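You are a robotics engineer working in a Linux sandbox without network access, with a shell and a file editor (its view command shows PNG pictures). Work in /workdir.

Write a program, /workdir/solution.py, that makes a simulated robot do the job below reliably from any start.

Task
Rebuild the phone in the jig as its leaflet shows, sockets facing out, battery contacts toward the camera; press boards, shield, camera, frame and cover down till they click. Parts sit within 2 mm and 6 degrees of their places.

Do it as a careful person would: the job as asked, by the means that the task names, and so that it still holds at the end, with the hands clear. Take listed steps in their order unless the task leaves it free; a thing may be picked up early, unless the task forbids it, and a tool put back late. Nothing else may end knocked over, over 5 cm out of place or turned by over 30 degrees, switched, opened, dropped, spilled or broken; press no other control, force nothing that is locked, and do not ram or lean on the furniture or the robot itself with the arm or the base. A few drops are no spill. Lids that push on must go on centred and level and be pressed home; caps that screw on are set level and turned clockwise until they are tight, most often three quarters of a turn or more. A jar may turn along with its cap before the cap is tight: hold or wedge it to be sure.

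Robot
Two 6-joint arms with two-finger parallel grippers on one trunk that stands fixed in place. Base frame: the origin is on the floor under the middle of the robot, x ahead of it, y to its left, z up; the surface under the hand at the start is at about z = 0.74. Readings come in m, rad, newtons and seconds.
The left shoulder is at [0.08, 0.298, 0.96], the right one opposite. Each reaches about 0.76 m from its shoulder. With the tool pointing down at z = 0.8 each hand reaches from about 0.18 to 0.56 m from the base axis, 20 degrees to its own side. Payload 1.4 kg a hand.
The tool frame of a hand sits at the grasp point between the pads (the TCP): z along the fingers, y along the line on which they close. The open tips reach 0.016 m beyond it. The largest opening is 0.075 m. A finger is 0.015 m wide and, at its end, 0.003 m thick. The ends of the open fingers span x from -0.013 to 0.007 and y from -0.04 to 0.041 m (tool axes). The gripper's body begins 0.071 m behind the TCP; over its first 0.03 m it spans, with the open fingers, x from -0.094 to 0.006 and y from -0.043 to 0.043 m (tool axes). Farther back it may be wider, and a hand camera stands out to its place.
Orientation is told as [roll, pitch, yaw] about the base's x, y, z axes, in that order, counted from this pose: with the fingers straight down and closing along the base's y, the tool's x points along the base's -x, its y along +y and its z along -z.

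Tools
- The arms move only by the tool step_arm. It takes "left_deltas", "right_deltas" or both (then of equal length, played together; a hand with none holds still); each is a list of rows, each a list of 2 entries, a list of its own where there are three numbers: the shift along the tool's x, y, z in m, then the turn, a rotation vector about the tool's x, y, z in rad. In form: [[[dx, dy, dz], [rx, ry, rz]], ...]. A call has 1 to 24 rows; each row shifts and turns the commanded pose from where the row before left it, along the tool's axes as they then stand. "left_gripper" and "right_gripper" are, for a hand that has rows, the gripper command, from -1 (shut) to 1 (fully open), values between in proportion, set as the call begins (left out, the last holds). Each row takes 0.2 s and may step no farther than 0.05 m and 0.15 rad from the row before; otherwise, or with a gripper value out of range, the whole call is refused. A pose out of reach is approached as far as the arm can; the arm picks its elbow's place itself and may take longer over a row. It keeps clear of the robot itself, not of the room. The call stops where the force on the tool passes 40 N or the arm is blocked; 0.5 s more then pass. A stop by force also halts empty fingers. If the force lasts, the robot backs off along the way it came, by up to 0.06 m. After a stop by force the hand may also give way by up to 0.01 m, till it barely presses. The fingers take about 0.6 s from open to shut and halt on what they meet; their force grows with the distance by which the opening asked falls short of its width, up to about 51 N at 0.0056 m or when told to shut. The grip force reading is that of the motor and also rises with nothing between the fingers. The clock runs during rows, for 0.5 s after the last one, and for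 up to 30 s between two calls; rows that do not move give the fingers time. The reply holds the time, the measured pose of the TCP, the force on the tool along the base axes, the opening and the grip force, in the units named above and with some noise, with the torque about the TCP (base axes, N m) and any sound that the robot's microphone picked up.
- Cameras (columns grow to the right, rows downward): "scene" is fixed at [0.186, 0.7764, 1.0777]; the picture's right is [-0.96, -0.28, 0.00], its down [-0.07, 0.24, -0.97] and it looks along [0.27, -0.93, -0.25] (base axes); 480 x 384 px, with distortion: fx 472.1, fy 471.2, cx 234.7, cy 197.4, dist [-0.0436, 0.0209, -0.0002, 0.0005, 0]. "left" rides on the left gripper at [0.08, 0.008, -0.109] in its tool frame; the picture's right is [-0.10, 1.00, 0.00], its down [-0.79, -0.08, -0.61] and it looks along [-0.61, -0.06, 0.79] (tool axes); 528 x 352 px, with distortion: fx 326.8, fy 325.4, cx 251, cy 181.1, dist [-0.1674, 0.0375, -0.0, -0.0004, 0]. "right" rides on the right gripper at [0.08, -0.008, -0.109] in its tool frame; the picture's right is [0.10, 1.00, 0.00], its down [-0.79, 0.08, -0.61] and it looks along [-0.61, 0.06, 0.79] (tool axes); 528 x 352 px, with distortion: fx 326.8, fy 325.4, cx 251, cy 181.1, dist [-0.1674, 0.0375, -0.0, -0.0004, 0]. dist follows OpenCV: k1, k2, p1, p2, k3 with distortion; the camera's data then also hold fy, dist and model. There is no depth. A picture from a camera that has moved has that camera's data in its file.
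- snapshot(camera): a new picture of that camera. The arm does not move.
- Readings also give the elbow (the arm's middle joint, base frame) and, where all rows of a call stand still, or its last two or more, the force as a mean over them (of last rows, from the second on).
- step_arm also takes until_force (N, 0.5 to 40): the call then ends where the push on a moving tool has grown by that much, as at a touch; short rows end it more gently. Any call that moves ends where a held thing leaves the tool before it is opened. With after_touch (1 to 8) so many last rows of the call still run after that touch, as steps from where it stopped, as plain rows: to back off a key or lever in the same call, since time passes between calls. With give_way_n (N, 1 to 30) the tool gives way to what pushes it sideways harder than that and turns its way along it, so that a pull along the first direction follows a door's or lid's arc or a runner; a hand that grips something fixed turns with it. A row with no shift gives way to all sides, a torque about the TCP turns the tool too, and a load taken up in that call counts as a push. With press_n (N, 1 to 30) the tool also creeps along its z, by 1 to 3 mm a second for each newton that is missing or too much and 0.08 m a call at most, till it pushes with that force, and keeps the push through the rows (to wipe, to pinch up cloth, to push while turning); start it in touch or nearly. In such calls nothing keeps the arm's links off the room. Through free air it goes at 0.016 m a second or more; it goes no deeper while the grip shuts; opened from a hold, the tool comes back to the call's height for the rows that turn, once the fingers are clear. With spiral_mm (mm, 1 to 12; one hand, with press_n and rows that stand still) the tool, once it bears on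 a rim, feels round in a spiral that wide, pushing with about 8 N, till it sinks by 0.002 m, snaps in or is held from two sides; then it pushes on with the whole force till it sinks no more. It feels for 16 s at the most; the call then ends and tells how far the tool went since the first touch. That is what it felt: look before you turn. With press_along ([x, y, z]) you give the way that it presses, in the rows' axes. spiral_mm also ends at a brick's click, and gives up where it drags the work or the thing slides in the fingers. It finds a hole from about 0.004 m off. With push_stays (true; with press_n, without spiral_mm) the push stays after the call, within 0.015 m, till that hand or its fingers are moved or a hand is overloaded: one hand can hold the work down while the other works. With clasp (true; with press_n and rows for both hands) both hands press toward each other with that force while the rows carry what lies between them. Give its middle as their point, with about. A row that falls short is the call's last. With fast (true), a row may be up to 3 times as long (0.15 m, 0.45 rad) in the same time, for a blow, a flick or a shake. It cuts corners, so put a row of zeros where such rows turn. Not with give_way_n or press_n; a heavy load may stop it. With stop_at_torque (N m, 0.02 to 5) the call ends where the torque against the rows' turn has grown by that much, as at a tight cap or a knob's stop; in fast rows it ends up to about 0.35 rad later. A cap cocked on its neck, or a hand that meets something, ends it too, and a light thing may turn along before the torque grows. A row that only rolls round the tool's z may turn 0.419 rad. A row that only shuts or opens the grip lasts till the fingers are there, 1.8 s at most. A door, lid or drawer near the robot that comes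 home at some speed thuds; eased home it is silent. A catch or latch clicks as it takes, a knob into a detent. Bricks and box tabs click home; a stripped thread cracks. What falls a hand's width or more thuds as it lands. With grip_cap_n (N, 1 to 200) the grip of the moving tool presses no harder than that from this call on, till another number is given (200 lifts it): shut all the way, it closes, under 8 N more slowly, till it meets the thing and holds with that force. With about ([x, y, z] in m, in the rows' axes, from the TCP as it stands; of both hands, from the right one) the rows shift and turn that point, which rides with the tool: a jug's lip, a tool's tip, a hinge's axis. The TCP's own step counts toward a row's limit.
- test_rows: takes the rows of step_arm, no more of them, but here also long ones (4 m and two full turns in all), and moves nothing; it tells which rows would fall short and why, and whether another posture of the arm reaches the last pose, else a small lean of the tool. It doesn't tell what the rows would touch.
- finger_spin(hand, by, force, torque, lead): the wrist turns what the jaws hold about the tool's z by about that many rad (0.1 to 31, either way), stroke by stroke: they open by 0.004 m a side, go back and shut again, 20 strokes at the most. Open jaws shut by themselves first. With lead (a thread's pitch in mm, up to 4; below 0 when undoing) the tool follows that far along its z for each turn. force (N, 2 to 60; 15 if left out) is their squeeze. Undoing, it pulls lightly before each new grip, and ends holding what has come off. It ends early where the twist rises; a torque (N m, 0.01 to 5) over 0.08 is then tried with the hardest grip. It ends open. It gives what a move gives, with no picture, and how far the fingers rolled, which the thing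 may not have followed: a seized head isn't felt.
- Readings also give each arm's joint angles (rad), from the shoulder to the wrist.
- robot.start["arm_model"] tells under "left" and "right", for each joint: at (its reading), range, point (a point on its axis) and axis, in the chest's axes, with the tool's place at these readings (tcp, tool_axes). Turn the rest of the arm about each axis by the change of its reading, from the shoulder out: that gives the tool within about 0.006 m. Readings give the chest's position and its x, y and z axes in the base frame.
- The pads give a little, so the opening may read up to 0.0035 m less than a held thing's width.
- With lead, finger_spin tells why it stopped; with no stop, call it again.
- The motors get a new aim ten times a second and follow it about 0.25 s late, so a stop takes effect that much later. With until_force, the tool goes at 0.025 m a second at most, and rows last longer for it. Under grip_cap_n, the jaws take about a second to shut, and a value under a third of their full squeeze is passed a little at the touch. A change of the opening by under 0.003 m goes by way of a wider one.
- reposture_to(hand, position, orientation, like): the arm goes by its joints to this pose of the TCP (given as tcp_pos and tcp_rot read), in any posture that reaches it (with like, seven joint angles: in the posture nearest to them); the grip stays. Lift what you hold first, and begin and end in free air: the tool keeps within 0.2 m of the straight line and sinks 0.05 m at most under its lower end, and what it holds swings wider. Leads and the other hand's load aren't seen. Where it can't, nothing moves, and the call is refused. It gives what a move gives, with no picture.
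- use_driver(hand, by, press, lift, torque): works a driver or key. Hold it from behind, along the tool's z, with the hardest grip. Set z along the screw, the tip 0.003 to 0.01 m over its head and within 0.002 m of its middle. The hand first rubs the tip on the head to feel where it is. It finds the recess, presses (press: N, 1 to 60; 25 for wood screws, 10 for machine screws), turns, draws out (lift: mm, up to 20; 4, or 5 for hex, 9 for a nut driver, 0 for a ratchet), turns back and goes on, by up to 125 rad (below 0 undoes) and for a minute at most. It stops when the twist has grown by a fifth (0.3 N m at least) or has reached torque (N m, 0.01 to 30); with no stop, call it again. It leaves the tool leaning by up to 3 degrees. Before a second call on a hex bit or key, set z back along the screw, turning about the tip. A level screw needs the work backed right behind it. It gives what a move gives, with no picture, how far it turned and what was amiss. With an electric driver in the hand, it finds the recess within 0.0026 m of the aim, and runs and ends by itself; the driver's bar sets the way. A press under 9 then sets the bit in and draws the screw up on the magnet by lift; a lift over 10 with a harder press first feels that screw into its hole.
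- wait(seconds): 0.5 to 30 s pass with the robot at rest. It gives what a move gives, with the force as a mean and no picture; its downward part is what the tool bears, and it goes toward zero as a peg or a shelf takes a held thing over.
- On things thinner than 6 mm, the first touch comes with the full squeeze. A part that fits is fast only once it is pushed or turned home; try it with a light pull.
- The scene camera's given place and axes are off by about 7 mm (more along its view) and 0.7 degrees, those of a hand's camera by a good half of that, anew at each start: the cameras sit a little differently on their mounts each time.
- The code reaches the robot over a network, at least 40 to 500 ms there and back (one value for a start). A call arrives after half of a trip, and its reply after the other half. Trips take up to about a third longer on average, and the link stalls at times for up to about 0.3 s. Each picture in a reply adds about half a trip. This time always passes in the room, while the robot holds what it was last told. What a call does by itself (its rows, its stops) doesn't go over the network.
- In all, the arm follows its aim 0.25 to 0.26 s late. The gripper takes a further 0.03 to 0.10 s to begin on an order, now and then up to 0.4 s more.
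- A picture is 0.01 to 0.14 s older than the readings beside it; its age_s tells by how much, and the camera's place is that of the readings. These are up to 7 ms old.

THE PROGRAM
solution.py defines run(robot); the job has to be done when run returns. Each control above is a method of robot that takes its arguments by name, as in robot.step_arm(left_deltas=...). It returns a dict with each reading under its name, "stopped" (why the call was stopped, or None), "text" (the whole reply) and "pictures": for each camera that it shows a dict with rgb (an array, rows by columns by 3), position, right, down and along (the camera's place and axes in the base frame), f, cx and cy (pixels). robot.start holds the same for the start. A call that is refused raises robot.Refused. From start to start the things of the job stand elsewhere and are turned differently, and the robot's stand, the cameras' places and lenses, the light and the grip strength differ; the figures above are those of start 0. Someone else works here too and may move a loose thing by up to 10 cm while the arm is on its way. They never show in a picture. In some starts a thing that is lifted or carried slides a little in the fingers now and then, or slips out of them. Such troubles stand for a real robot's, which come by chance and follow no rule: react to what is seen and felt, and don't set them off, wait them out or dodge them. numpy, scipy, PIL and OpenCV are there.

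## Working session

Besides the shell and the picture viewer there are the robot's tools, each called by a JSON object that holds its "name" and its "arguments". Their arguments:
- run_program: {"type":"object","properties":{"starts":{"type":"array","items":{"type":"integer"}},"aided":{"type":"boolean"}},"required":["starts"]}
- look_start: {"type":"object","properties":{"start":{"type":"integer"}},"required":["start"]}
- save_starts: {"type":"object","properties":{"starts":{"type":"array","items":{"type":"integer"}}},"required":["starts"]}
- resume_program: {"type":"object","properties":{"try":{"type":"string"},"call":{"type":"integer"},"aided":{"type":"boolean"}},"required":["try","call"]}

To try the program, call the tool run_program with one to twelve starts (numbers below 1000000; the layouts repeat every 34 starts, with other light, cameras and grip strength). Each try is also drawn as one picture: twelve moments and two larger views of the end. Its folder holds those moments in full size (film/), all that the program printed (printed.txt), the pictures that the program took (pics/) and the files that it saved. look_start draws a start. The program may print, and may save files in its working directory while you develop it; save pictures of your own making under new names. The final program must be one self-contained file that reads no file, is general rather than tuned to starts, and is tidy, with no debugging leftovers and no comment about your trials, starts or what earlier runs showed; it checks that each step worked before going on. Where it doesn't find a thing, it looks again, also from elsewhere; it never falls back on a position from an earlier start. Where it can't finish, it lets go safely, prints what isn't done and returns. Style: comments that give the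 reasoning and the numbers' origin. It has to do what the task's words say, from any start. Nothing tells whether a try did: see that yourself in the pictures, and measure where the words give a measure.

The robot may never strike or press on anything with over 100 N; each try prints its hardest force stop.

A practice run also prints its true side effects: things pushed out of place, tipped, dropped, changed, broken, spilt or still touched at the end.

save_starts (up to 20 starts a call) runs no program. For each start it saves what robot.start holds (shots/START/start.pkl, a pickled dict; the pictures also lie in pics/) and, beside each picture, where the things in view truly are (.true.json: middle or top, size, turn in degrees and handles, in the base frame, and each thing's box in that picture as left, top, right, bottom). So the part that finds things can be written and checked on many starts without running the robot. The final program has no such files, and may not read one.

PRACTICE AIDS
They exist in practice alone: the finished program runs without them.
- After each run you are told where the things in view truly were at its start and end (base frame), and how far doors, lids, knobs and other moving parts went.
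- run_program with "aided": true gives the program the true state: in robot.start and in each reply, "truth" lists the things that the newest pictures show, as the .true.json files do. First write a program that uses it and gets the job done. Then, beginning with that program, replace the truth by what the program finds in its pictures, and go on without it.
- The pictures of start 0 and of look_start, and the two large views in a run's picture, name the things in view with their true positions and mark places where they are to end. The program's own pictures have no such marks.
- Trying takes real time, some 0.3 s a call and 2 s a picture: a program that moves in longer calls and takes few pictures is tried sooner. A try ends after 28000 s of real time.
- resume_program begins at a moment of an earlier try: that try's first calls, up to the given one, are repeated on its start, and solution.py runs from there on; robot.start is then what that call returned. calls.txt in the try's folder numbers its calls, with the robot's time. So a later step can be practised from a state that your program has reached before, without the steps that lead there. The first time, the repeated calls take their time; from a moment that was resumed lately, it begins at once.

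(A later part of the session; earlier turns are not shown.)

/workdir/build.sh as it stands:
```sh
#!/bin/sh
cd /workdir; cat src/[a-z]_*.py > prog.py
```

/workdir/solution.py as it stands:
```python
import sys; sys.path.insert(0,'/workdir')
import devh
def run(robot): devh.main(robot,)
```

```bash
cd /workdir; ./build.sh; cp prog.py solution.py; wc -l solution.py; grep -n -i -E "open\(|pickle|debug|trial|truth|imwrite|np\.save|run 0|start [0-9]" solution.py | head -30; python3 -c "import solution"; ls
```

```text
1989 solution.py
V2.pkl
__pycache__
ba.py
ba2.py
bc.py
build.sh
bz.py
dev.py
devh.py
e1.py
e60.py
e61.py
e62.py
ed.py
exp1.py
exp10.py
exp11.py
exp12.py
exp13.py
exp14.py
exp15.py
exp16.py
exp17.py
exp2.py
exp3.py
exp4.py
exp5.py
exp6.py
exp7.py
exp8.py
exp9.py
g1.py
g2.py
greyV2.pkl
jigV2.pkl
kin.py
layouts.pkl
m_all.py
m_finger.py
mk.sh
mk14.sh
models.py
mont.py
mx.sh
old
p1.py
p2.py
p_1.py
p_2.py
par.json
par2.json
par2a.json
picmap.py
pics
pm.py
pr1.pkl
pr1.py
prog.py
pv.py
rect.py
runs
sh.sh
shots
solution.py
solution_fallback.py
src
start0
sum.sh
t24.py
t5.py
t_seek.py
t_seek2.py
tools.py
u1.py
u10.py
u11.py
u12.py
u13.py
u14.py
u15.py
u16.py
u17.py
u18.py
u19.py
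u2.py
u20.py
u21.py
u22.py
u23.py
u24.py
u25.py
u26.py
u27.py
u28.py
u29.py
u3.py
u30.py
u4.py
u5.py
u6.py
u7.py
u8.py
u9.py
v
vis.py
w1.py
w2.py
whiteV3.pkl
x1.py
x2.py
x3.py
x4.py
x5.py
x6.py
x7.py
x8.py
zz.py
zz2.py
```

{"name": "run_program", "arguments": {"starts": [240,241,242,243,244,245,246,247,248,249,250,251]}}

```text
start 240: the program ran to its end; ended at 870 s after 713 calls; force stops 0; side effects: none; picture: runs/079_start240/film.png
truly, at the start (base frame, m): blue earphone socket middle [0.488, 0.298, 0.756], turned -120.0 degrees; round gold buzzer motor middle [0.44, 0.215, 0.756], turned -120.0 degrees; black ringer speaker middle [0.409, 0.253, 0.756], turned -120.0 degrees; slim black battery middle [0.34, -0.09, 0.757], turned -22.0 degrees; teal logic board middle [0.529, 0.262, 0.756], turned -120.0 degrees; silver shield cover middle [0.503, 0.185, 0.753], turned -120.0 degrees; square camera module middle [0.464, 0.256, 0.758], turned -120.0 degrees; green port board middle [0.441, 0.309, 0.756], turned -120.0 degrees; white middle frame middle [0.452, -0.086, 0.755], turned -112.0 degrees; red back cover middle [0.416, -0.171, 0.755], turned -112.0 degrees; white parts board middle [0.472, 0.242, 0.747], turned -120.0 degrees; grey parts board middle [0.41, -0.119, 0.749], turned -112.0 degrees; cracked display middle [0.453, 0.453, 0.756], turned -90.0 degrees; black spares board middle [0.453, 0.453, 0.747], turned -90.0 degrees; stripped grey chassis middle [0.523, 0.048, 0.767], turned -90.0 degrees; red scrap tray middle [0.578, 0.438, 0.75], turned -90.0 degrees
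truly, at the end (base frame, m): square camera module middle [0.569, 0.048, 0.771], turned -90.0 degrees; white middle frame middle [0.523, 0.048, 0.77], turned -90.0 degrees; red back cover middle [0.523, 0.048, 0.773], turned -90.0 degrees; cracked display middle [0.453, 0.453, 0.756], turned -90.0 degrees; black spares board middle [0.453, 0.453, 0.747], turned -90.0 degrees; white parts board middle [0.472, 0.242, 0.747], turned -120.0 degrees; grey parts board middle [0.41, -0.119, 0.749], turned -112.0 degrees; white key mat middle [0.484, 0.588, 0.778], turned -90.0 degrees; orange front cover middle [0.508, 0.588, 0.776], turned -90.0 degrees; green keypad phone body middle [0.508, 0.588, 0.771], turned -90.0 degrees; red scrap tray middle [0.578, 0.438, 0.75], turned -90.0 degrees
The logic board has clicked in.
The shield has clicked in.
The buzzer lies 0.4 mm and 6.6 degrees off its place.
The camera has clicked in.
The buzzer lies 0.3 mm and 6.7 degrees off its place.
The buzzer lies 0.5 mm and 0.5 degrees off its place.
The earphone socket lies 0.3 mm and 0.3 degrees off its place.
The port board has clicked in.
The speaker lies 0.3 mm and 0.1 degrees off its place.
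The frame has clicked in.
The battery lies 0.6 mm and 1.5 degrees off its place.
The cover has clicked in.
The phone is rebuilt.

start 241: the program ran to its end; ended at 879 s after 732 calls; force stops 0; side effects: none; picture: runs/079_start241/film.png
truly, at the start (base frame, m): blue earphone socket middle [0.535, 0.149, 0.756], turned -102.0 degrees; round gold buzzer motor middle [0.515, 0.055, 0.756], turned -102.0 degrees; black ringer speaker middle [0.474, 0.082, 0.756], turned -102.0 degrees; slim black battery middle [0.433, -0.29, 0.757], turned 31.0 degrees; teal logic board middle [0.585, 0.128, 0.756], turned -102.0 degrees; silver shield cover middle [0.585, 0.047, 0.753], turned -102.0 degrees; square camera module middle [0.525, 0.102, 0.758], turned -102.0 degrees; green port board middle [0.487, 0.145, 0.756], turned -102.0 degrees; white middle frame middle [0.498, -0.198, 0.755], turned -59.0 degrees; red back cover middle [0.543, -0.278, 0.755], turned -59.0 degrees; cracked display middle [0.503, 0.353, 0.756], turned -90.0 degrees; black spares board middle [0.503, 0.353, 0.747], turned -90.0 degrees; white parts board middle [0.537, 0.092, 0.747], turned -102.0 degrees; red scrap tray middle [0.628, 0.338, 0.75], turned -90.0 degrees; white key mat middle [0.534, 0.488, 0.778], turned -90.0 degrees; orange front cover middle [0.558, 0.488, 0.776], turned -90.0 degrees
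truly, at the end (base frame, m): blue earphone socket middle [0.619, -0.034, 0.77], turned -90.0 degrees; round gold buzzer motor middle [0.619, -0.069, 0.77], turned -90.0 degrees; black ringer speaker middle [0.525, -0.066, 0.77], turned -90.0 degrees; slim black battery middle [0.557, -0.047, 0.77], turned -90.0 degrees; teal logic board middle [0.582, -0.052, 0.77], turned -89.0 degrees; silver shield cover middle [0.596, -0.041, 0.771], turned -89.0 degrees; square camera module middle [0.619, -0.052, 0.771], turned -90.0 degrees; green port board middle [0.525, -0.042, 0.77], turned -89.0 degrees; white middle frame middle [0.573, -0.052, 0.77], turned -90.0 degrees; red back cover middle [0.573, -0.052, 0.773], turned -89.0 degrees; cracked display middle [0.503, 0.353, 0.756], turned -90.0 degrees; black spares board middle [0.503, 0.353, 0.747], turned -90.0 degrees; grey parts board middle [0.498, -0.252, 0.749], turned -59.0 degrees; white key mat middle [0.534, 0.488, 0.778], turned -90.0 degrees; orange front cover middle [0.558, 0.488, 0.776], turned -90.0 degrees; green keypad phone body middle [0.558, 0.488, 0.771], turned -90.0 degrees
The logic board has clicked in.
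The shield has clicked in.
The buzzer lies 0.2 mm and 6.2 degrees off its place.
The camera has clicked in.
The buzzer lies 0.1 mm and 6.7 degrees off its place.
The buzzer lies 0.9 mm and 0.4 degrees off its place.
The earphone socket lies 0.2 mm and 0.6 degrees off its place.
no good hold of the port board
The port board has clicked in.
The speaker lies 0.3 mm and 0.1 degrees off its place.
The frame has clicked in.
The battery lies 0.4 mm and 0.5 degrees off its place.
The cover has clicked in.
The phone is rebuilt.

start 242: the program ran to its end; ended at 1039 s after 704 calls; force stops 0; side effects: none; picture: runs/079_start242/film.png
truly, at the start (base frame, m): blue earphone socket middle [0.488, 0.155, 0.756], turned -78.0 degrees; black ringer speaker middle [0.459, 0.069, 0.756], turned -78.0 degrees; slim black battery middle [0.397, -0.278, 0.757], turned 38.0 degrees; teal logic board middle [0.543, 0.156, 0.756], turned -78.0 degrees; silver shield cover middle [0.575, 0.081, 0.753], turned -78.0 degrees; square camera module middle [0.498, 0.108, 0.758], turned -78.0 degrees; green port board middle [0.446, 0.132, 0.756], turned -78.0 degrees; white middle frame middle [0.449, -0.178, 0.755], turned -52.0 degrees; red back cover middle [0.504, -0.252, 0.755], turned -52.0 degrees; grey parts board middle [0.456, -0.231, 0.749], turned -52.0 degrees; cracked display middle [0.503, 0.353, 0.756], turned -90.0 degrees; white parts board middle [0.513, 0.103, 0.747], turned -78.0 degrees; black spares board middle [0.503, 0.353, 0.747], turned -90.0 degrees; stripped grey chassis middle [0.573, -0.052, 0.767], turned -90.0 degrees; white key mat middle [0.534, 0.488, 0.778], turned -90.0 degrees; red scrap tray middle [0.628, 0.338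, 0.75], turned -90.0 degrees
truly, at the end (base frame, m): blue earphone socket middle [0.619, -0.035, 0.77], turned -90.0 degrees; round gold buzzer motor middle [0.619, -0.069, 0.77], turned -90.0 degrees; black ringer speaker middle [0.524, -0.067, 0.77], turned -90.0 degrees; teal logic board middle [0.582, -0.052, 0.77], turned -90.0 degrees; silver shield cover middle [0.596, -0.041, 0.771], turned -89.0 degrees; square camera module middle [0.619, -0.052, 0.771], turned -89.0 degrees; green port board middle [0.525, -0.042, 0.77], turned -90.0 degrees; white middle frame middle [0.573, -0.052, 0.77], turned -90.0 degrees; red back cover middle [0.573, -0.052, 0.773], turned -90.0 degrees; grey parts board middle [0.456, -0.231, 0.749], turned -52.0 degrees; cracked display middle [0.503, 0.353, 0.756], turned -90.0 degrees; black spares board middle [0.503, 0.353, 0.747], turned -90.0 degrees; white key mat middle [0.534, 0.488, 0.778], turned -90.0 degrees; orange front cover middle [0.558, 0.488, 0.776], turned -90.0 degrees; green keypad phone body middle [0.558, 0.488, 0.771], turned -90.0 degrees; steel display retainer middle [0.579, 0.488, 0.777], turned -90.0 degrees
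The logic board has clicked in.
The shield has clicked in.
The buzzer lies 0.3 mm and 6.6 degrees off its place.
The camera has clicked in.
The buzzer lies 0.2 mm and 6.5 degrees off its place.
The buzzer lies 0.5 mm and 0.6 degrees off its place.
The earphone socket lies 0.1 mm and 0.2 degrees off its place.
The port board has clicked in.
The speaker lies 0.3 mm and 0.3 degrees off its place.
The frame has clicked in.
The battery lies 0.2 mm and 0.8 degrees off its place.
The cover has clicked in.
The phone is rebuilt.

start 243: the program ran to its end; ended at 870 s after 760 calls; force stops 0; side effects: none; picture: runs/079_start243/film.png
truly, at the start (base frame, m): blue earphone socket middle [0.546, 0.3, 0.756], turned -123.0 degrees; round gold buzzer motor middle [0.494, 0.219, 0.756], turned -123.0 degrees; black ringer speaker middle [0.465, 0.259, 0.756], turned -123.0 degrees; slim black battery middle [0.504, -0.107, 0.757], turned -30.0 degrees; teal logic board middle [0.585, 0.262, 0.756], turned -123.0 degrees; silver shield cover middle [0.556, 0.186, 0.753], turned -123.0 degrees; square camera module middle [0.52, 0.26, 0.758], turned -123.0 degrees; green port board middle [0.5, 0.313, 0.756], turned -123.0 degrees; white middle frame middle [0.616, -0.119, 0.755], turned -120.0 degrees; red back cover middle [0.568, -0.198, 0.755], turned -120.0 degrees; white parts board middle [0.527, 0.245, 0.747], turned -123.0 degrees; cracked display middle [0.503, 0.453, 0.756], turned -90.0 degrees; black spares board middle [0.503, 0.453, 0.747], turned -90.0 degrees; stripped grey chassis middle [0.573, 0.048, 0.767], turned -90.0 degrees; grey parts board middle [0.569, -0.145, 0.749], turned -120.0 degrees
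truly, at the end (base frame, m): blue earphone socket middle [0.619, 0.065, 0.77], turned -90.0 degrees; round gold buzzer motor middle [0.619, 0.031, 0.77], turned -90.0 degrees; black ringer speaker middle [0.525, 0.034, 0.77], turned -90.0 degrees; slim black battery middle [0.557, 0.052, 0.77], turned -90.0 degrees; teal logic board middle [0.582, 0.048, 0.77], turned -90.0 degrees; silver shield cover middle [0.596, 0.059, 0.771], turned -90.0 degrees; green port board middle [0.525, 0.058, 0.77], turned -90.0 degrees; white middle frame middle [0.573, 0.048, 0.77], turned -90.0 degrees; red back cover middle [0.573, 0.048, 0.773], turned -90.0 degrees; cracked display middle [0.503, 0.453, 0.756], turned -90.0 degrees; black spares board middle [0.503, 0.453, 0.747], turned -90.0 degrees; white parts board middle [0.527, 0.245, 0.747], turned -123.0 degrees
The logic board has clicked in.
The shield has clicked in.
The buzzer lies 0.2 mm and 6.5 degrees off its place.
The camera has clicked in.
The buzzer lies 0.2 mm and 6.6 degrees off its place.
The buzzer lies 0.6 mm and 0.7 degrees off its place.
The earphone socket lies 0.2 mm and 0.2 degrees off its place.
The port board has clicked in.
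The speaker lies 0.4 mm and 0.2 degrees off its place.
The frame has clicked in.
The battery lies 0.4 mm and 0.8 degrees off its place.
The cover has clicked in.
The phone is rebuilt.

start 244: the program ran to its end; ended at 930 s after 797 calls; force stops 0; side effects: none; picture: runs/079_start244/film.png
truly, at the start (base frame, m): blue earphone socket middle [0.495, 0.286, 0.756], turned -63.0 degrees; round gold buzzer motor middle [0.538, 0.2, 0.756], turned -63.0 degrees; black ringer speaker middle [0.489, 0.196, 0.756], turned -63.0 degrees; slim black battery middle [0.459, -0.169, 0.757], turned 32.0 degrees; teal logic board middle [0.547, 0.301, 0.756], turned -63.0 degrees; silver shield cover middle [0.598, 0.237, 0.753], turned -63.0 degrees; square camera module middle [0.516, 0.243, 0.758], turned -63.0 degrees; green port board middle [0.46, 0.253, 0.756], turned -63.0 degrees; white middle frame middle [0.522, -0.076, 0.755], turned -58.0 degrees; red back cover middle [0.569, -0.155, 0.755], turned -58.0 degrees; white parts board middle [0.532, 0.242, 0.747], turned -63.0 degrees; cracked display middle [0.453, 0.453, 0.756], turned -90.0 degrees; black spares board middle [0.453, 0.453, 0.747], turned -90.0 degrees; stripped grey chassis middle [0.523, 0.048, 0.767], turned -90.0 degrees; grey parts board middle [0.524, -0.129, 0.749], turned -58.0 degrees; red scrap tray middle [0.578, 0.438, 0.75], turned -90.0 degrees
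truly, at the end (base frame, m): round gold buzzer motor middle [0.569, 0.031, 0.77], turned -77.0 degrees; black ringer speaker middle [0.475, 0.035, 0.77], turned -90.0 degrees; slim black battery middle [0.507, 0.053, 0.77], turned -90.0 degrees; teal logic board middle [0.532, 0.048, 0.77], turned -90.0 degrees; silver shield cover middle [0.546, 0.059, 0.771], turned -86.0 degrees; green port board middle [0.475, 0.059, 0.77], turned -90.0 degrees; white middle frame middle [0.523, 0.048, 0.77], turned -90.0 degrees; red back cover middle [0.523, 0.048, 0.773], turned -90.0 degrees; cracked display middle [0.453, 0.453, 0.756], turned -90.0 degrees; black spares board middle [0.453, 0.453, 0.747], turned -90.0 degrees; white parts board middle [0.532, 0.242, 0.747], turned -63.0 degrees; grey parts board middle [0.524, -0.129, 0.749], turned -58.0 degrees; red scrap tray middle [0.578, 0.438, 0.75], turned -90.0 degrees
The logic board has clicked in.
The shield has clicked in.
the buzzer does not go in there
the buzzer does not go in there
The buzzer lies 0.3 mm and 6.7 degrees off its place.
The camera has clicked in.
The buzzer lies 0.1 mm and 6.4 degrees off its place.
The buzzer lies 0.6 mm and 0.9 degrees off its place.
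The earphone socket lies 0.4 mm and 0.4 degrees off its place.
The port board has clicked in.
The speaker lies 0.3 mm and 0.2 degrees off its place.
The frame has clicked in.
The battery lies 0.7 mm and 0.8 degrees off its place.
The cover has clicked in.
The phone is rebuilt.

start 245: the program ran to its end; ended at 1042 s after 710 calls; force stops 0; side effects: none; picture: runs/079_start245/film.png
truly, at the start (base frame, m): blue earphone socket middle [0.509, 0.185, 0.756], turned -87.0 degrees; round gold buzzer motor middle [0.514, 0.089, 0.756], turned -87.0 degrees; black ringer speaker middle [0.467, 0.105, 0.756], turned -87.0 degrees; slim black battery middle [0.395, -0.159, 0.757], turned -19.0 degrees; teal logic board middle [0.563, 0.177, 0.756], turned -87.0 degrees; silver shield cover middle [0.584, 0.098, 0.753], turned -87.0 degrees; square camera module middle [0.512, 0.137, 0.758], turned -87.0 degrees; green port board middle [0.464, 0.168, 0.756], turned -87.0 degrees; white middle frame middle [0.507, -0.15, 0.755], turned -109.0 degrees; red back cover middle [0.475, -0.236, 0.755], turned -109.0 degrees; cracked display middle [0.453, 0.403, 0.756], turned -90.0 degrees; white key mat middle [0.484, 0.538, 0.778], turned -90.0 degrees; grey parts board middle [0.466, -0.184, 0.749], turned -109.0 degrees; black spares board middle [0.453, 0.403, 0.747], turned -90.0 degrees; stripped grey chassis middle [0.523, -0.002, 0.767], turned -90.0 degrees; orange front cover middle [0.508, 0.538, 0.776], turned -90.0 degrees
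truly, at the end (base frame, m): blue earphone socket middle [0.569, 0.016, 0.77], turned -90.0 degrees; round gold buzzer motor middle [0.569, -0.019, 0.77], turned -90.0 degrees; black ringer speaker middle [0.475, -0.016, 0.77], turned -90.0 degrees; slim black battery middle [0.508, 0.003, 0.77], turned -90.0 degrees; teal logic board middle [0.532, -0.002, 0.77], turned -90.0 degrees; silver shield cover middle [0.546, 0.009, 0.771], turned -89.0 degrees; green port board middle [0.475, 0.008, 0.77], turned -89.0 degrees; white middle frame middle [0.523, -0.002, 0.77], turned -90.0 degrees; red back cover middle [0.523, -0.002, 0.773], turned -90.0 degrees; cracked display middle [0.453, 0.403, 0.756], turned -90.0 degrees; black spares board middle [0.453, 0.403, 0.747], turned -90.0 degrees; grey parts board middle [0.466, -0.184, 0.749], turned -109.0 degrees; white key mat middle [0.484, 0.538, 0.778], turned -90.0 degrees; orange front cover middle [0.508, 0.538, 0.776], turned -90.0 degrees; green keypad phone body middle [0.508, 0.538, 0.771], turned -90.0 degrees; red scrap tray middle [0.578, 0.388, 0.75], turned -90.0 degrees
no good hold of the logic board
The logic board has clicked in.
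The shield has clicked in.
The buzzer lies 0.2 mm and 0.8 degrees off its place.
The camera has clicked in.
The buzzer lies 0.1 mm and 6.5 degrees off its place.
The buzzer lies 0.3 mm and 0.1 degrees off its place.
The earphone socket lies 0.1 mm and 0.5 degrees off its place.
The port board has clicked in.
The speaker lies 0.4 mm and 0.2 degrees off its place.
The frame has clicked in.
The battery lies 0.8 mm and 1.5 degrees off its place.
The cover has clicked in.
The phone is rebuilt.

start 246: the program ran to its end; ended at 763 s after 726 calls; force stops 0; side effects: none; picture: runs/079_start246/film.png
truly, at the start (base frame, m): blue earphone socket middle [0.479, 0.155, 0.756], turned -75.0 degrees; round gold buzzer motor middle [0.503, 0.062, 0.756], turned -75.0 degrees; black ringer speaker middle [0.454, 0.068, 0.756], turned -75.0 degrees; slim black battery middle [0.463, -0.228, 0.757], turned -5.0 degrees; teal logic board middle [0.534, 0.158, 0.756], turned -75.0 degrees; silver shield cover middle [0.57, 0.085, 0.753], turned -75.0 degrees; square camera module middle [0.491, 0.108, 0.758], turned -75.0 degrees; green port board middle [0.438, 0.129, 0.756], turned -75.0 degrees; white middle frame middle [0.569, -0.192, 0.755], turned -95.0 degrees; red back cover middle [0.559, -0.283, 0.755], turned -95.0 degrees; cracked display middle [0.453, 0.353, 0.756], turned -90.0 degrees; white parts board middle [0.507, 0.104, 0.747], turned -75.0 degrees; black spares board middle [0.453, 0.353, 0.747], turned -90.0 degrees; stripped grey chassis middle [0.523, -0.052, 0.767], turned -90.0 degrees; grey parts board middle [0.538, -0.235, 0.749], turned -95.0 degrees; red scrap tray middle [0.578, 0.338, 0.75], turned -90.0 degrees
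truly, at the end (base frame, m): round gold buzzer motor middle [0.569, -0.069, 0.77], turned -90.0 degrees; black ringer speaker middle [0.475, -0.066, 0.77], turned -90.0 degrees; slim black battery middle [0.507, -0.047, 0.77], turned -90.0 degrees; teal logic board middle [0.532, -0.052, 0.77], turned -90.0 degrees; silver shield cover middle [0.546, -0.041, 0.771], turned -90.0 degrees; square camera module middle [0.569, -0.052, 0.771], turned -90.0 degrees; green port board middle [0.475, -0.041, 0.77], turned -89.0 degrees; white middle frame middle [0.523, -0.052, 0.77], turned -90.0 degrees; red back cover middle [0.523, -0.052, 0.773], turned -90.0 degrees; grey parts board middle [0.538, -0.235, 0.749], turned -95.0 degrees; red scrap tray middle [0.578, 0.338, 0.75], turned -90.0 degrees; white parts board middle [0.507, 0.104, 0.747], turned -75.0 degrees
The logic board has clicked in.
The shield has clicked in.
The buzzer lies 0.3 mm and 6.8 degrees off its place.
The camera has clicked in.
The buzzer lies 0.3 mm and 6.8 degrees off its place.
The buzzer lies 0.5 mm and 0.3 degrees off its place.
The earphone socket lies 0.4 mm and 0.5 degrees off its place.
The port board has clicked in.
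The speaker lies 0.3 mm and 0.1 degrees off its place.
The frame has clicked in.
The battery lies 0.9 mm and 1.7 degrees off its place.
The cover has clicked in.
The phone is rebuilt.

start 247: the program ran to its end; ended at 532 s after 440 calls; force stops 1, the hardest at 42 N; side effects: none; picture: runs/079_start247/film.png
truly, at the start (base frame, m): blue earphone socket middle [0.536, 0.137, 0.756], turned -104.0 degrees; round gold buzzer motor middle [0.512, 0.044, 0.756], turned -104.0 degrees; black ringer speaker middle [0.472, 0.072, 0.756], turned -104.0 degrees; slim black battery middle [0.431, -0.288, 0.757], turned 3.0 degrees; teal logic board middle [0.585, 0.114, 0.756], turned -104.0 degrees; silver shield cover middle [0.582, 0.032, 0.753], turned -104.0 degrees; square camera module middle [0.524, 0.09, 0.758], turned -104.0 degrees; green port board middle [0.488, 0.134, 0.756], turned -104.0 degrees; white middle frame middle [0.532, -0.237, 0.755], turned -87.0 degrees; red back cover middle [0.534, -0.329, 0.755], turned -87.0 degrees; stripped grey chassis middle [0.523, -0.102, 0.767], turned -90.0 degrees; cracked display middle [0.453, 0.303, 0.756], turned -90.0 degrees; black spares board middle [0.453, 0.303, 0.747], turned -90.0 degrees; grey parts board middle [0.507, -0.284, 0.749], turned -87.0 degrees; white parts board middle [0.536, 0.079, 0.747], turned -104.0 degrees; red scrap tray middle [0.578, 0.288, 0.75], turned -90.0 degrees
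truly, at the end (base frame, m): blue earphone socket middle [0.536, 0.137, 0.756], turned -104.0 degrees; round gold buzzer motor middle [0.512, 0.044, 0.756], turned -104.0 degrees; black ringer speaker middle [0.472, 0.072, 0.756], turned -104.0 degrees; slim black battery middle [0.431, -0.288, 0.757], turned 3.0 degrees; teal logic board middle [0.536, -0.097, 0.773], turned -87.0 degrees; silver shield cover middle [0.582, 0.032, 0.753], turned -104.0 degrees; square camera module middle [0.524, 0.09, 0.758], turned -104.0 degrees; green port board middle [0.488, 0.134, 0.756], turned -104.0 degrees; white middle frame middle [0.532, -0.237, 0.755], turned -87.0 degrees; red back cover middle [0.534, -0.329, 0.755], turned -87.0 degrees; cracked display middle [0.453, 0.303, 0.756], turned -90.0 degrees; black spares board middle [0.453, 0.303, 0.747], turned -90.0 degrees; white key mat middle [0.484, 0.438, 0.778], turned -90.0 degrees; orange front cover middle [0.508, 0.438, 0.776], turned -90.0 degrees; green keypad phone body middle [0.508, 0.438, 0.771], turned -90.0 degrees; grey parts board middle [0.507, -0.284, 0.749], turned -87.0 degrees
stopped in row 2 (left hand): the force on the tool passed its limit at 42 N (the readings are from after the stop); the commanded pose is now the measured one
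stopped in row 3 (left hand): the arm was blocked; the commanded pose is now the measured one
stopped in row 1 (left hand): the held thing left the tool; the commanded pose is now the measured one
the logic board does not go in there
the logic board does not go in there
the logic board does not go in there
the logic board does not go in there
the logic board is not in its place
the jig is not to be seen
the jig is not to be seen
the logic board does not get into its place
Not in the phone: logic board, shield, buzzer, camera, earphone socket, port board, speaker, frame, battery, cover

start 248: the program ran to its end; ended at 797 s after 713 calls; force stops 0; side effects: none; picture: runs/079_start248/film.png
truly, at the start (base frame, m): blue earphone socket middle [0.394, 0.265, 0.756], turned -78.0 degrees; round gold buzzer motor middle [0.413, 0.171, 0.756], turned -78.0 degrees; black ringer speaker middle [0.364, 0.179, 0.756], turned -78.0 degrees; slim black battery middle [0.43, -0.114, 0.757], turned -21.0 degrees; teal logic board middle [0.448, 0.266, 0.756], turned -78.0 degrees; silver shield cover middle [0.48, 0.191, 0.753], turned -78.0 degrees; square camera module middle [0.403, 0.218, 0.758], turned -78.0 degrees; green port board middle [0.352, 0.242, 0.756], turned -78.0 degrees; white middle frame middle [0.543, -0.108, 0.755], turned -111.0 degrees; red back cover middle [0.508, -0.193, 0.755], turned -111.0 degrees; white parts board middle [0.419, 0.213, 0.747], turned -78.0 degrees; cracked display middle [0.453, 0.453, 0.756], turned -90.0 degrees; black spares board middle [0.453, 0.453, 0.747], turned -90.0 degrees; stripped grey chassis middle [0.523, 0.048, 0.767], turned -90.0 degrees; grey parts board middle [0.501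, -0.141, 0.749], turned -111.0 degrees; red scrap tray middle [0.578, 0.438, 0.75], turned -90.0 degrees
truly, at the end (base frame, m): round gold buzzer motor middle [0.569, 0.031, 0.77], turned -97.0 degrees; black ringer speaker middle [0.475, 0.034, 0.77], turned -90.0 degrees; slim black battery middle [0.507, 0.052, 0.77], turned -90.0 degrees; teal logic board middle [0.532, 0.048, 0.77], turned -90.0 degrees; silver shield cover middle [0.546, 0.059, 0.771], turned -89.0 degrees; square camera module middle [0.569, 0.048, 0.771], turned -90.0 degrees; green port board middle [0.475, 0.058, 0.77], turned -90.0 degrees; white middle frame middle [0.523, 0.048, 0.77], turned -90.0 degrees; red back cover middle [0.523, 0.048, 0.773], turned -90.0 degrees; white parts board middle [0.419, 0.213, 0.747], turned -78.0 degrees; black spares board middle [0.453, 0.453, 0.747], turned -90.0 degrees; grey parts board middle [0.502, -0.142, 0.749], turned -111.0 degrees; red scrap tray middle [0.578, 0.438, 0.75], turned -90.0 degrees
The logic board has clicked in.
The shield has clicked in.
The buzzer lies 0.2 mm and 0.3 degrees off its place.
The camera has clicked in.
The buzzer lies 0.1 mm and 6.6 degrees off its place.
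The buzzer lies 0.6 mm and 0.7 degrees off its place.
The earphone socket lies 0.1 mm and 0.2 degrees off its place.
The port board has clicked in.
The speaker lies 0.2 mm and 0.6 degrees off its place.
The frame has clicked in.
stopped in row 8 (right hand): the held thing left the tool; the commanded pose is now the measured one
The battery lies 0.2 mm and 1.1 degrees off its place.
The cover has clicked in.
The phone is rebuilt.

start 249: the program ran to its end; ended at 1185 s after 1043 calls; force stops 0; side effects: none; picture: runs/079_start249/film.png
truly, at the start (base frame, m): blue earphone socket middle [0.54, 0.157, 0.756], turned -88.0 degrees; round gold buzzer motor middle [0.543, 0.061, 0.756], turned -88.0 degrees; black ringer speaker middle [0.496, 0.078, 0.756], turned -88.0 degrees; slim black battery middle [0.466, -0.296, 0.757], turned 34.0 degrees; teal logic board middle [0.594, 0.149, 0.756], turned -88.0 degrees; silver shield cover middle [0.613, 0.07, 0.753], turned -88.0 degrees; square camera module middle [0.541, 0.109, 0.758], turned -88.0 degrees; green port board middle [0.494, 0.142, 0.756], turned -88.0 degrees; white middle frame middle [0.525, -0.2, 0.755], turned -56.0 degrees; red back cover middle [0.575, -0.277, 0.755], turned -56.0 degrees; white parts board middle [0.556, 0.102, 0.747], turned -88.0 degrees; cracked display middle [0.503, 0.353, 0.756], turned -90.0 degrees; black spares board middle [0.503, 0.353, 0.747], turned -90.0 degrees; stripped grey chassis middle [0.573, -0.052, 0.767], turned -90.0 degrees; grey parts board middle [0.528, -0.253, 0.749], turned -56.0 degrees; red scrap tray middle [0.628, 0.338, 0.75], turned -90.0 degrees
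truly, at the end (base frame, m): blue earphone socket middle [0.619, -0.035, 0.77], turned -90.0 degrees; round gold buzzer motor middle [0.619, -0.069, 0.77], turned -90.0 degrees; slim black battery middle [0.557, -0.048, 0.77], turned -90.0 degrees; teal logic board middle [0.582, -0.052, 0.77], turned -90.0 degrees; silver shield cover middle [0.596, -0.041, 0.771], turned -89.0 degrees; square camera module middle [0.619, -0.052, 0.771], turned -89.0 degrees; green port board middle [0.525, -0.042, 0.77], turned -90.0 degrees; white middle frame middle [0.573, -0.052, 0.77], turned -90.0 degrees; red back cover middle [0.573, -0.052, 0.773], turned -90.0 degrees; cracked display middle [0.503, 0.353, 0.756], turned -90.0 degrees; black spares board middle [0.503, 0.353, 0.747], turned -90.0 degrees; grey parts board middle [0.528, -0.253, 0.749], turned -56.0 degrees
The logic board has clicked in.
The shield has clicked in.
The buzzer lies 0.2 mm and 7.0 degrees off its place.
The camera has clicked in.
The buzzer lies 0.2 mm and 6.8 degrees off its place.
The buzzer lies 0.5 mm and 0.6 degrees off its place.
the earphone socket does not go in there
the earphone socket does not go in there
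the earphone socket does not go in there
The earphone socket lies 0.4 mm and 0.3 degrees off its place.
The port board has clicked in.
no good hold of the speaker
The speaker lies 0.3 mm and 0.4 degrees off its place.
The frame has clicked in.
The battery lies 0.7 mm and 2.1 degrees off its place.
the cover does not go on
The cover has clicked in.
The phone is rebuilt.

start 250: the program ran to its end; ended at 967 s after 974 calls; force stops 0; side effects: none; picture: runs/079_start250/film.png
truly, at the start (base frame, m): blue earphone socket middle [0.426, 0.176, 0.756], turned -76.0 degrees; round gold buzzer motor middle [0.45, 0.083, 0.756], turned -76.0 degrees; black ringer speaker middle [0.401, 0.089, 0.756], turned -76.0 degrees; slim black battery middle [0.393, -0.195, 0.757], turned -27.0 degrees; teal logic board middle [0.48, 0.179, 0.756], turned -76.0 degrees; silver shield cover middle [0.516, 0.106, 0.753], turned -76.0 degrees; square camera module middle [0.438, 0.129, 0.758], turned -76.0 degrees; green port board middle [0.385, 0.151, 0.756], turned -76.0 degrees; white middle frame middle [0.506, -0.201, 0.755], turned -117.0 degrees; red back cover middle [0.462, -0.282, 0.755], turned -117.0 degrees; white parts board middle [0.453, 0.125, 0.747], turned -76.0 degrees; grey parts board middle [0.461, -0.23, 0.749], turned -117.0 degrees; stripped grey chassis middle [0.573, -0.052, 0.767], turned -90.0 degrees; cracked display middle [0.503, 0.353, 0.756], turned -90.0 degrees; black spares board middle [0.503, 0.353, 0.747], turned -90.0 degrees
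truly, at the end (base frame, m): blue earphone socket middle [0.619, -0.035, 0.77], turned -90.0 degrees; round gold buzzer motor middle [0.619, -0.069, 0.77], turned -97.0 degrees; black ringer speaker middle [0.525, -0.066, 0.77], turned -90.0 degrees; teal logic board middle [0.582, -0.052, 0.77], turned -90.0 degrees; silver shield cover middle [0.596, -0.041, 0.771], turned -90.0 degrees; square camera module middle [0.619, -0.052, 0.771], turned -90.0 degrees; white middle frame middle [0.573, -0.052, 0.77], turned -90.0 degrees; red back cover middle [0.573, -0.052, 0.773], turned -90.0 degrees; grey parts board middle [0.461, -0.23, 0.749], turned -117.0 degrees; cracked display middle [0.503, 0.353, 0.756], turned -90.0 degrees; black spares board middle [0.503, 0.353, 0.747], turned -90.0 degrees; white parts board middle [0.453, 0.125, 0.747], turned -76.0 degrees; orange front cover middle [0.558, 0.488, 0.776], turned -90.0 degrees; green keypad phone body middle [0.558, 0.488, 0.771], turned -90.0 degrees; new display middle [0.582, 0.488, 0.776], turned -90.0 degrees
The logic board has clicked in.
no good hold of the shield
The shield has clicked in.
Something has popped; pressing the logic board again.
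Something has popped; pressing the shield again.
The buzzer lies 0.4 mm and 0.4 degrees off its place.
The camera has clicked in.
The buzzer lies 0.1 mm and 6.4 degrees off its place.
no good hold of the earphone socket
The buzzer lies 0.4 mm and 0.5 degrees off its place.
The earphone socket lies 0.3 mm and 0.2 degrees off its place.
The port board has clicked in.
The speaker lies 0.5 mm and 0.1 degrees off its place.
The frame has clicked in.
The battery lies 0.2 mm and 0.9 degrees off its place.
The cover has clicked in.
The phone is rebuilt.

start 251: the program ran to its end; ended at 1163 s after 917 calls; force stops 0; side effects: none; picture: runs/079_start251/film.png
truly, at the start (base frame, m): blue earphone socket middle [0.476, 0.183, 0.756], turned -85.0 degrees; black ringer speaker middle [0.437, 0.102, 0.756], turned -85.0 degrees; slim black battery middle [0.376, -0.206, 0.757], turned -2.0 degrees; teal logic board middle [0.531, 0.178, 0.756], turned -85.0 degrees; silver shield cover middle [0.554, 0.099, 0.753], turned -85.0 degrees; square camera module middle [0.48, 0.135, 0.758], turned -85.0 degrees; green port board middle [0.432, 0.165, 0.756], turned -85.0 degrees; white middle frame middle [0.481, -0.164, 0.755], turned -92.0 degrees; red back cover middle [0.475, -0.256, 0.755], turned -92.0 degrees; white parts board middle [0.495, 0.129, 0.747], turned -85.0 degrees; cracked display middle [0.503, 0.353, 0.756], turned -90.0 degrees; black spares board middle [0.503, 0.353, 0.747], turned -90.0 degrees; grey parts board middle [0.452, -0.209, 0.749], turned -92.0 degrees; white key mat middle [0.534, 0.488, 0.778], turned -90.0 degrees; red scrap tray middle [0.628, 0.338, 0.75], turned -90.0 degrees; orange front cover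 middle [0.558, 0.488, 0.776], turned -90.0 degrees
truly, at the end (base frame, m): round gold buzzer motor middle [0.62, -0.069, 0.77], turned -90.0 degrees; teal logic board middle [0.582, -0.052, 0.77], turned -89.0 degrees; silver shield cover middle [0.597, -0.041, 0.771], turned -92.0 degrees; square camera module middle [0.619, -0.052, 0.771], turned -89.0 degrees; green port board middle [0.525, -0.042, 0.77], turned -90.0 degrees; white middle frame middle [0.573, -0.052, 0.77], turned -90.0 degrees; red back cover middle [0.573, -0.052, 0.773], turned -90.0 degrees; grey parts board middle [0.452, -0.209, 0.749], turned -92.0 degrees; cracked display middle [0.503, 0.353, 0.756], turned -90.0 degrees; black spares board middle [0.503, 0.353, 0.747], turned -90.0 degrees; white key mat middle [0.534, 0.488, 0.778], turned -90.0 degrees; orange front cover middle [0.558, 0.488, 0.776], turned -90.0 degrees; white parts board middle [0.495, 0.129, 0.747], turned -85.0 degrees; green keypad phone body middle [0.558, 0.488, 0.771], turned -90.0 degrees; new display middle [0.582, 0.488, 0.776], turned -90.0 degrees
The logic board has clicked in.
The shield has clicked in.
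The buzzer lies 0.3 mm and 0.7 degrees off its place.
no good hold of the camera
The camera has clicked in.
The buzzer lies 0.3 mm and 0.9 degrees off its place.
The buzzer lies 0.6 mm and 0.5 degrees off its place.
The earphone socket lies 0.4 mm and 0.4 degrees off its place.
The port board has clicked in.
The speaker lies 0.4 mm and 0.4 degrees off its place.
The frame has clicked in.
The battery lies 0.4 mm and 0.3 degrees off its place.
The cover has clicked in.
The phone is rebuilt.
```

```bash
cd /workdir; cp solution.py old/prog_079.py; cp -r src old/src_079; ls runs/079_start247 runs/079_start247/film | head -40; cat runs/079_start247/printed.txt; head -120 runs/079_start247/calls.txt | cut -c1-220
```

```text
runs/079_start247:
calls.txt
film
film.png
pics
printed.txt
solution.py

runs/079_start247/film:
00_0s.png
01_37s.png
02_58s.png
03_87s.png
04_111s.png
05_139s.png
06_179s.png
07_224s.png
08_276s.png
09_360s.png
10_451s.png
11_532s.png
stopped in row 2 (left hand): the force on the tool passed its limit at 42 N (the readings are from after the stop); the commanded pose is now the measured one
stopped in row 3 (left hand): the arm was blocked; the commanded pose is now the measured one
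stopped in row 1 (left hand): the held thing left the tool; the commanded pose is now the measured one
the logic board does not go in there
the logic board does not go in there
the logic board does not go in there
the logic board does not go in there
the logic board is not in its place
the jig is not to be seen
the jig is not to be seen
the logic board does not get into its place
Not in the phone: logic board, shield, buzzer, camera, earphone socket, port board, speaker, frame, battery, cover
1 3.7 s step_arm
2 6.3 s step_arm
3 6.3 s snapshot
4 20.6 s step_arm
5 24.1 s step_arm
6 24.2 s snapshot
7 31.6 s step_arm
8 36.6 s step_arm
9 36.7 s snapshot
10 39.0 s step_arm
11 40.0 s step_arm
12 41.0 s step_arm
13 41.8 s step_arm
14 42.7 s step_arm
15 43.5 s step_arm
16 44.2 s step_arm
17 45.0 s step_arm
18 45.1 s snapshot
19 46.1 s step_arm
20 46.9 s step_arm
21 47.7 s step_arm
22 47.7 s snapshot
23 49.1 s step_arm
24 49.2 s snapshot
25 50.2 s step_arm
26 51.0 s step_arm
27 51.8 s step_arm
28 52.8 s step_arm
29 57.0 s step_arm
30 57.1 s snapshot
31 58.1 s step_arm
32 58.1 s snapshot
33 61.7 s step_arm
34 61.7 s snapshot
35 64.2 s step_arm
36 65.2 s step_arm
37 66.1 s step_arm
38 67.1 s step_arm
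39 68.1 s step_arm
40 69.1 s step_arm
41 70.0 s step_arm
42 71.0 s step_arm
43 72.0 s step_arm
44 73.0 s step_arm
45 73.8 s step_arm
46 73.8 s snapshot
47 75.5 s step_arm
48 76.5 s step_arm
49 77.5 s step_arm
50 78.4 s step_arm
51 79.3 s step_arm
52 80.2 s step_arm
53 81.8 s step_arm
54 81.8 s snapshot
55 84.1 s step_arm
56 85.7 s step_arm
57 86.8 s step_arm
58 87.8 s step_arm
59 88.9 s step_arm
60 89.8 s step_arm
61 90.8 s step_arm
62 91.8 s step_arm
63 92.8 s step_arm
64 93.8 s step_arm
65 94.7 s step_arm
66 94.8 s snapshot
67 96.5 s step_arm
68 98.3 s step_arm
69 99.1 s step_arm
70 100.0 s step_arm
71 100.9 s step_arm
72 102.6 s step_arm
73 102.7 s snapshot
74 104.8 s step_arm
75 106.0 s step_arm
76 107.0 s step_arm
77 108.0 s step_arm
78 109.0 s step_arm
79 110.0 s step_arm
80 111.0 s step_arm
81 112.0 s step_arm
82 112.9 s step_arm
83 113.9 s step_arm
84 114.9 s step_arm
85 114.9 s snapshot
86 118.0 s step_arm
87 119.0 s step_arm
88 119.8 s step_arm
89 120.6 s step_arm
90 121.3 s step_arm
91 122.1 s step_arm
92 122.9 s step_arm
93 123.8 s step_arm
94 124.6 s step_arm
95 125.4 s step_arm
96 125.5 s snapshot
97 127.5 s step_arm
98 128.2 s step_arm
99 129.0 s step_arm
100 129.8 s step_arm
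101 130.9 s step_arm
102 131.7 s step_arm
103 132.5 s step_arm
104 133.3 s step_arm
105 134.3 s step_arm
106 139.2 s step_arm
107 142.7 s step_arm
108 142.8 s snapshot
109 152.2 s step_arm
110 152.3 s snapshot
111 153.8 s step_arm
112 155.2 s step_arm
113 156.0 s step_arm
114 156.1 s snapshot
115 157.4 s step_arm
116 158.2 s step_arm
117 159.0 s step_arm
118 159.7 s step_arm
119 160.5 s step_arm
120 161.3 s step_arm
```

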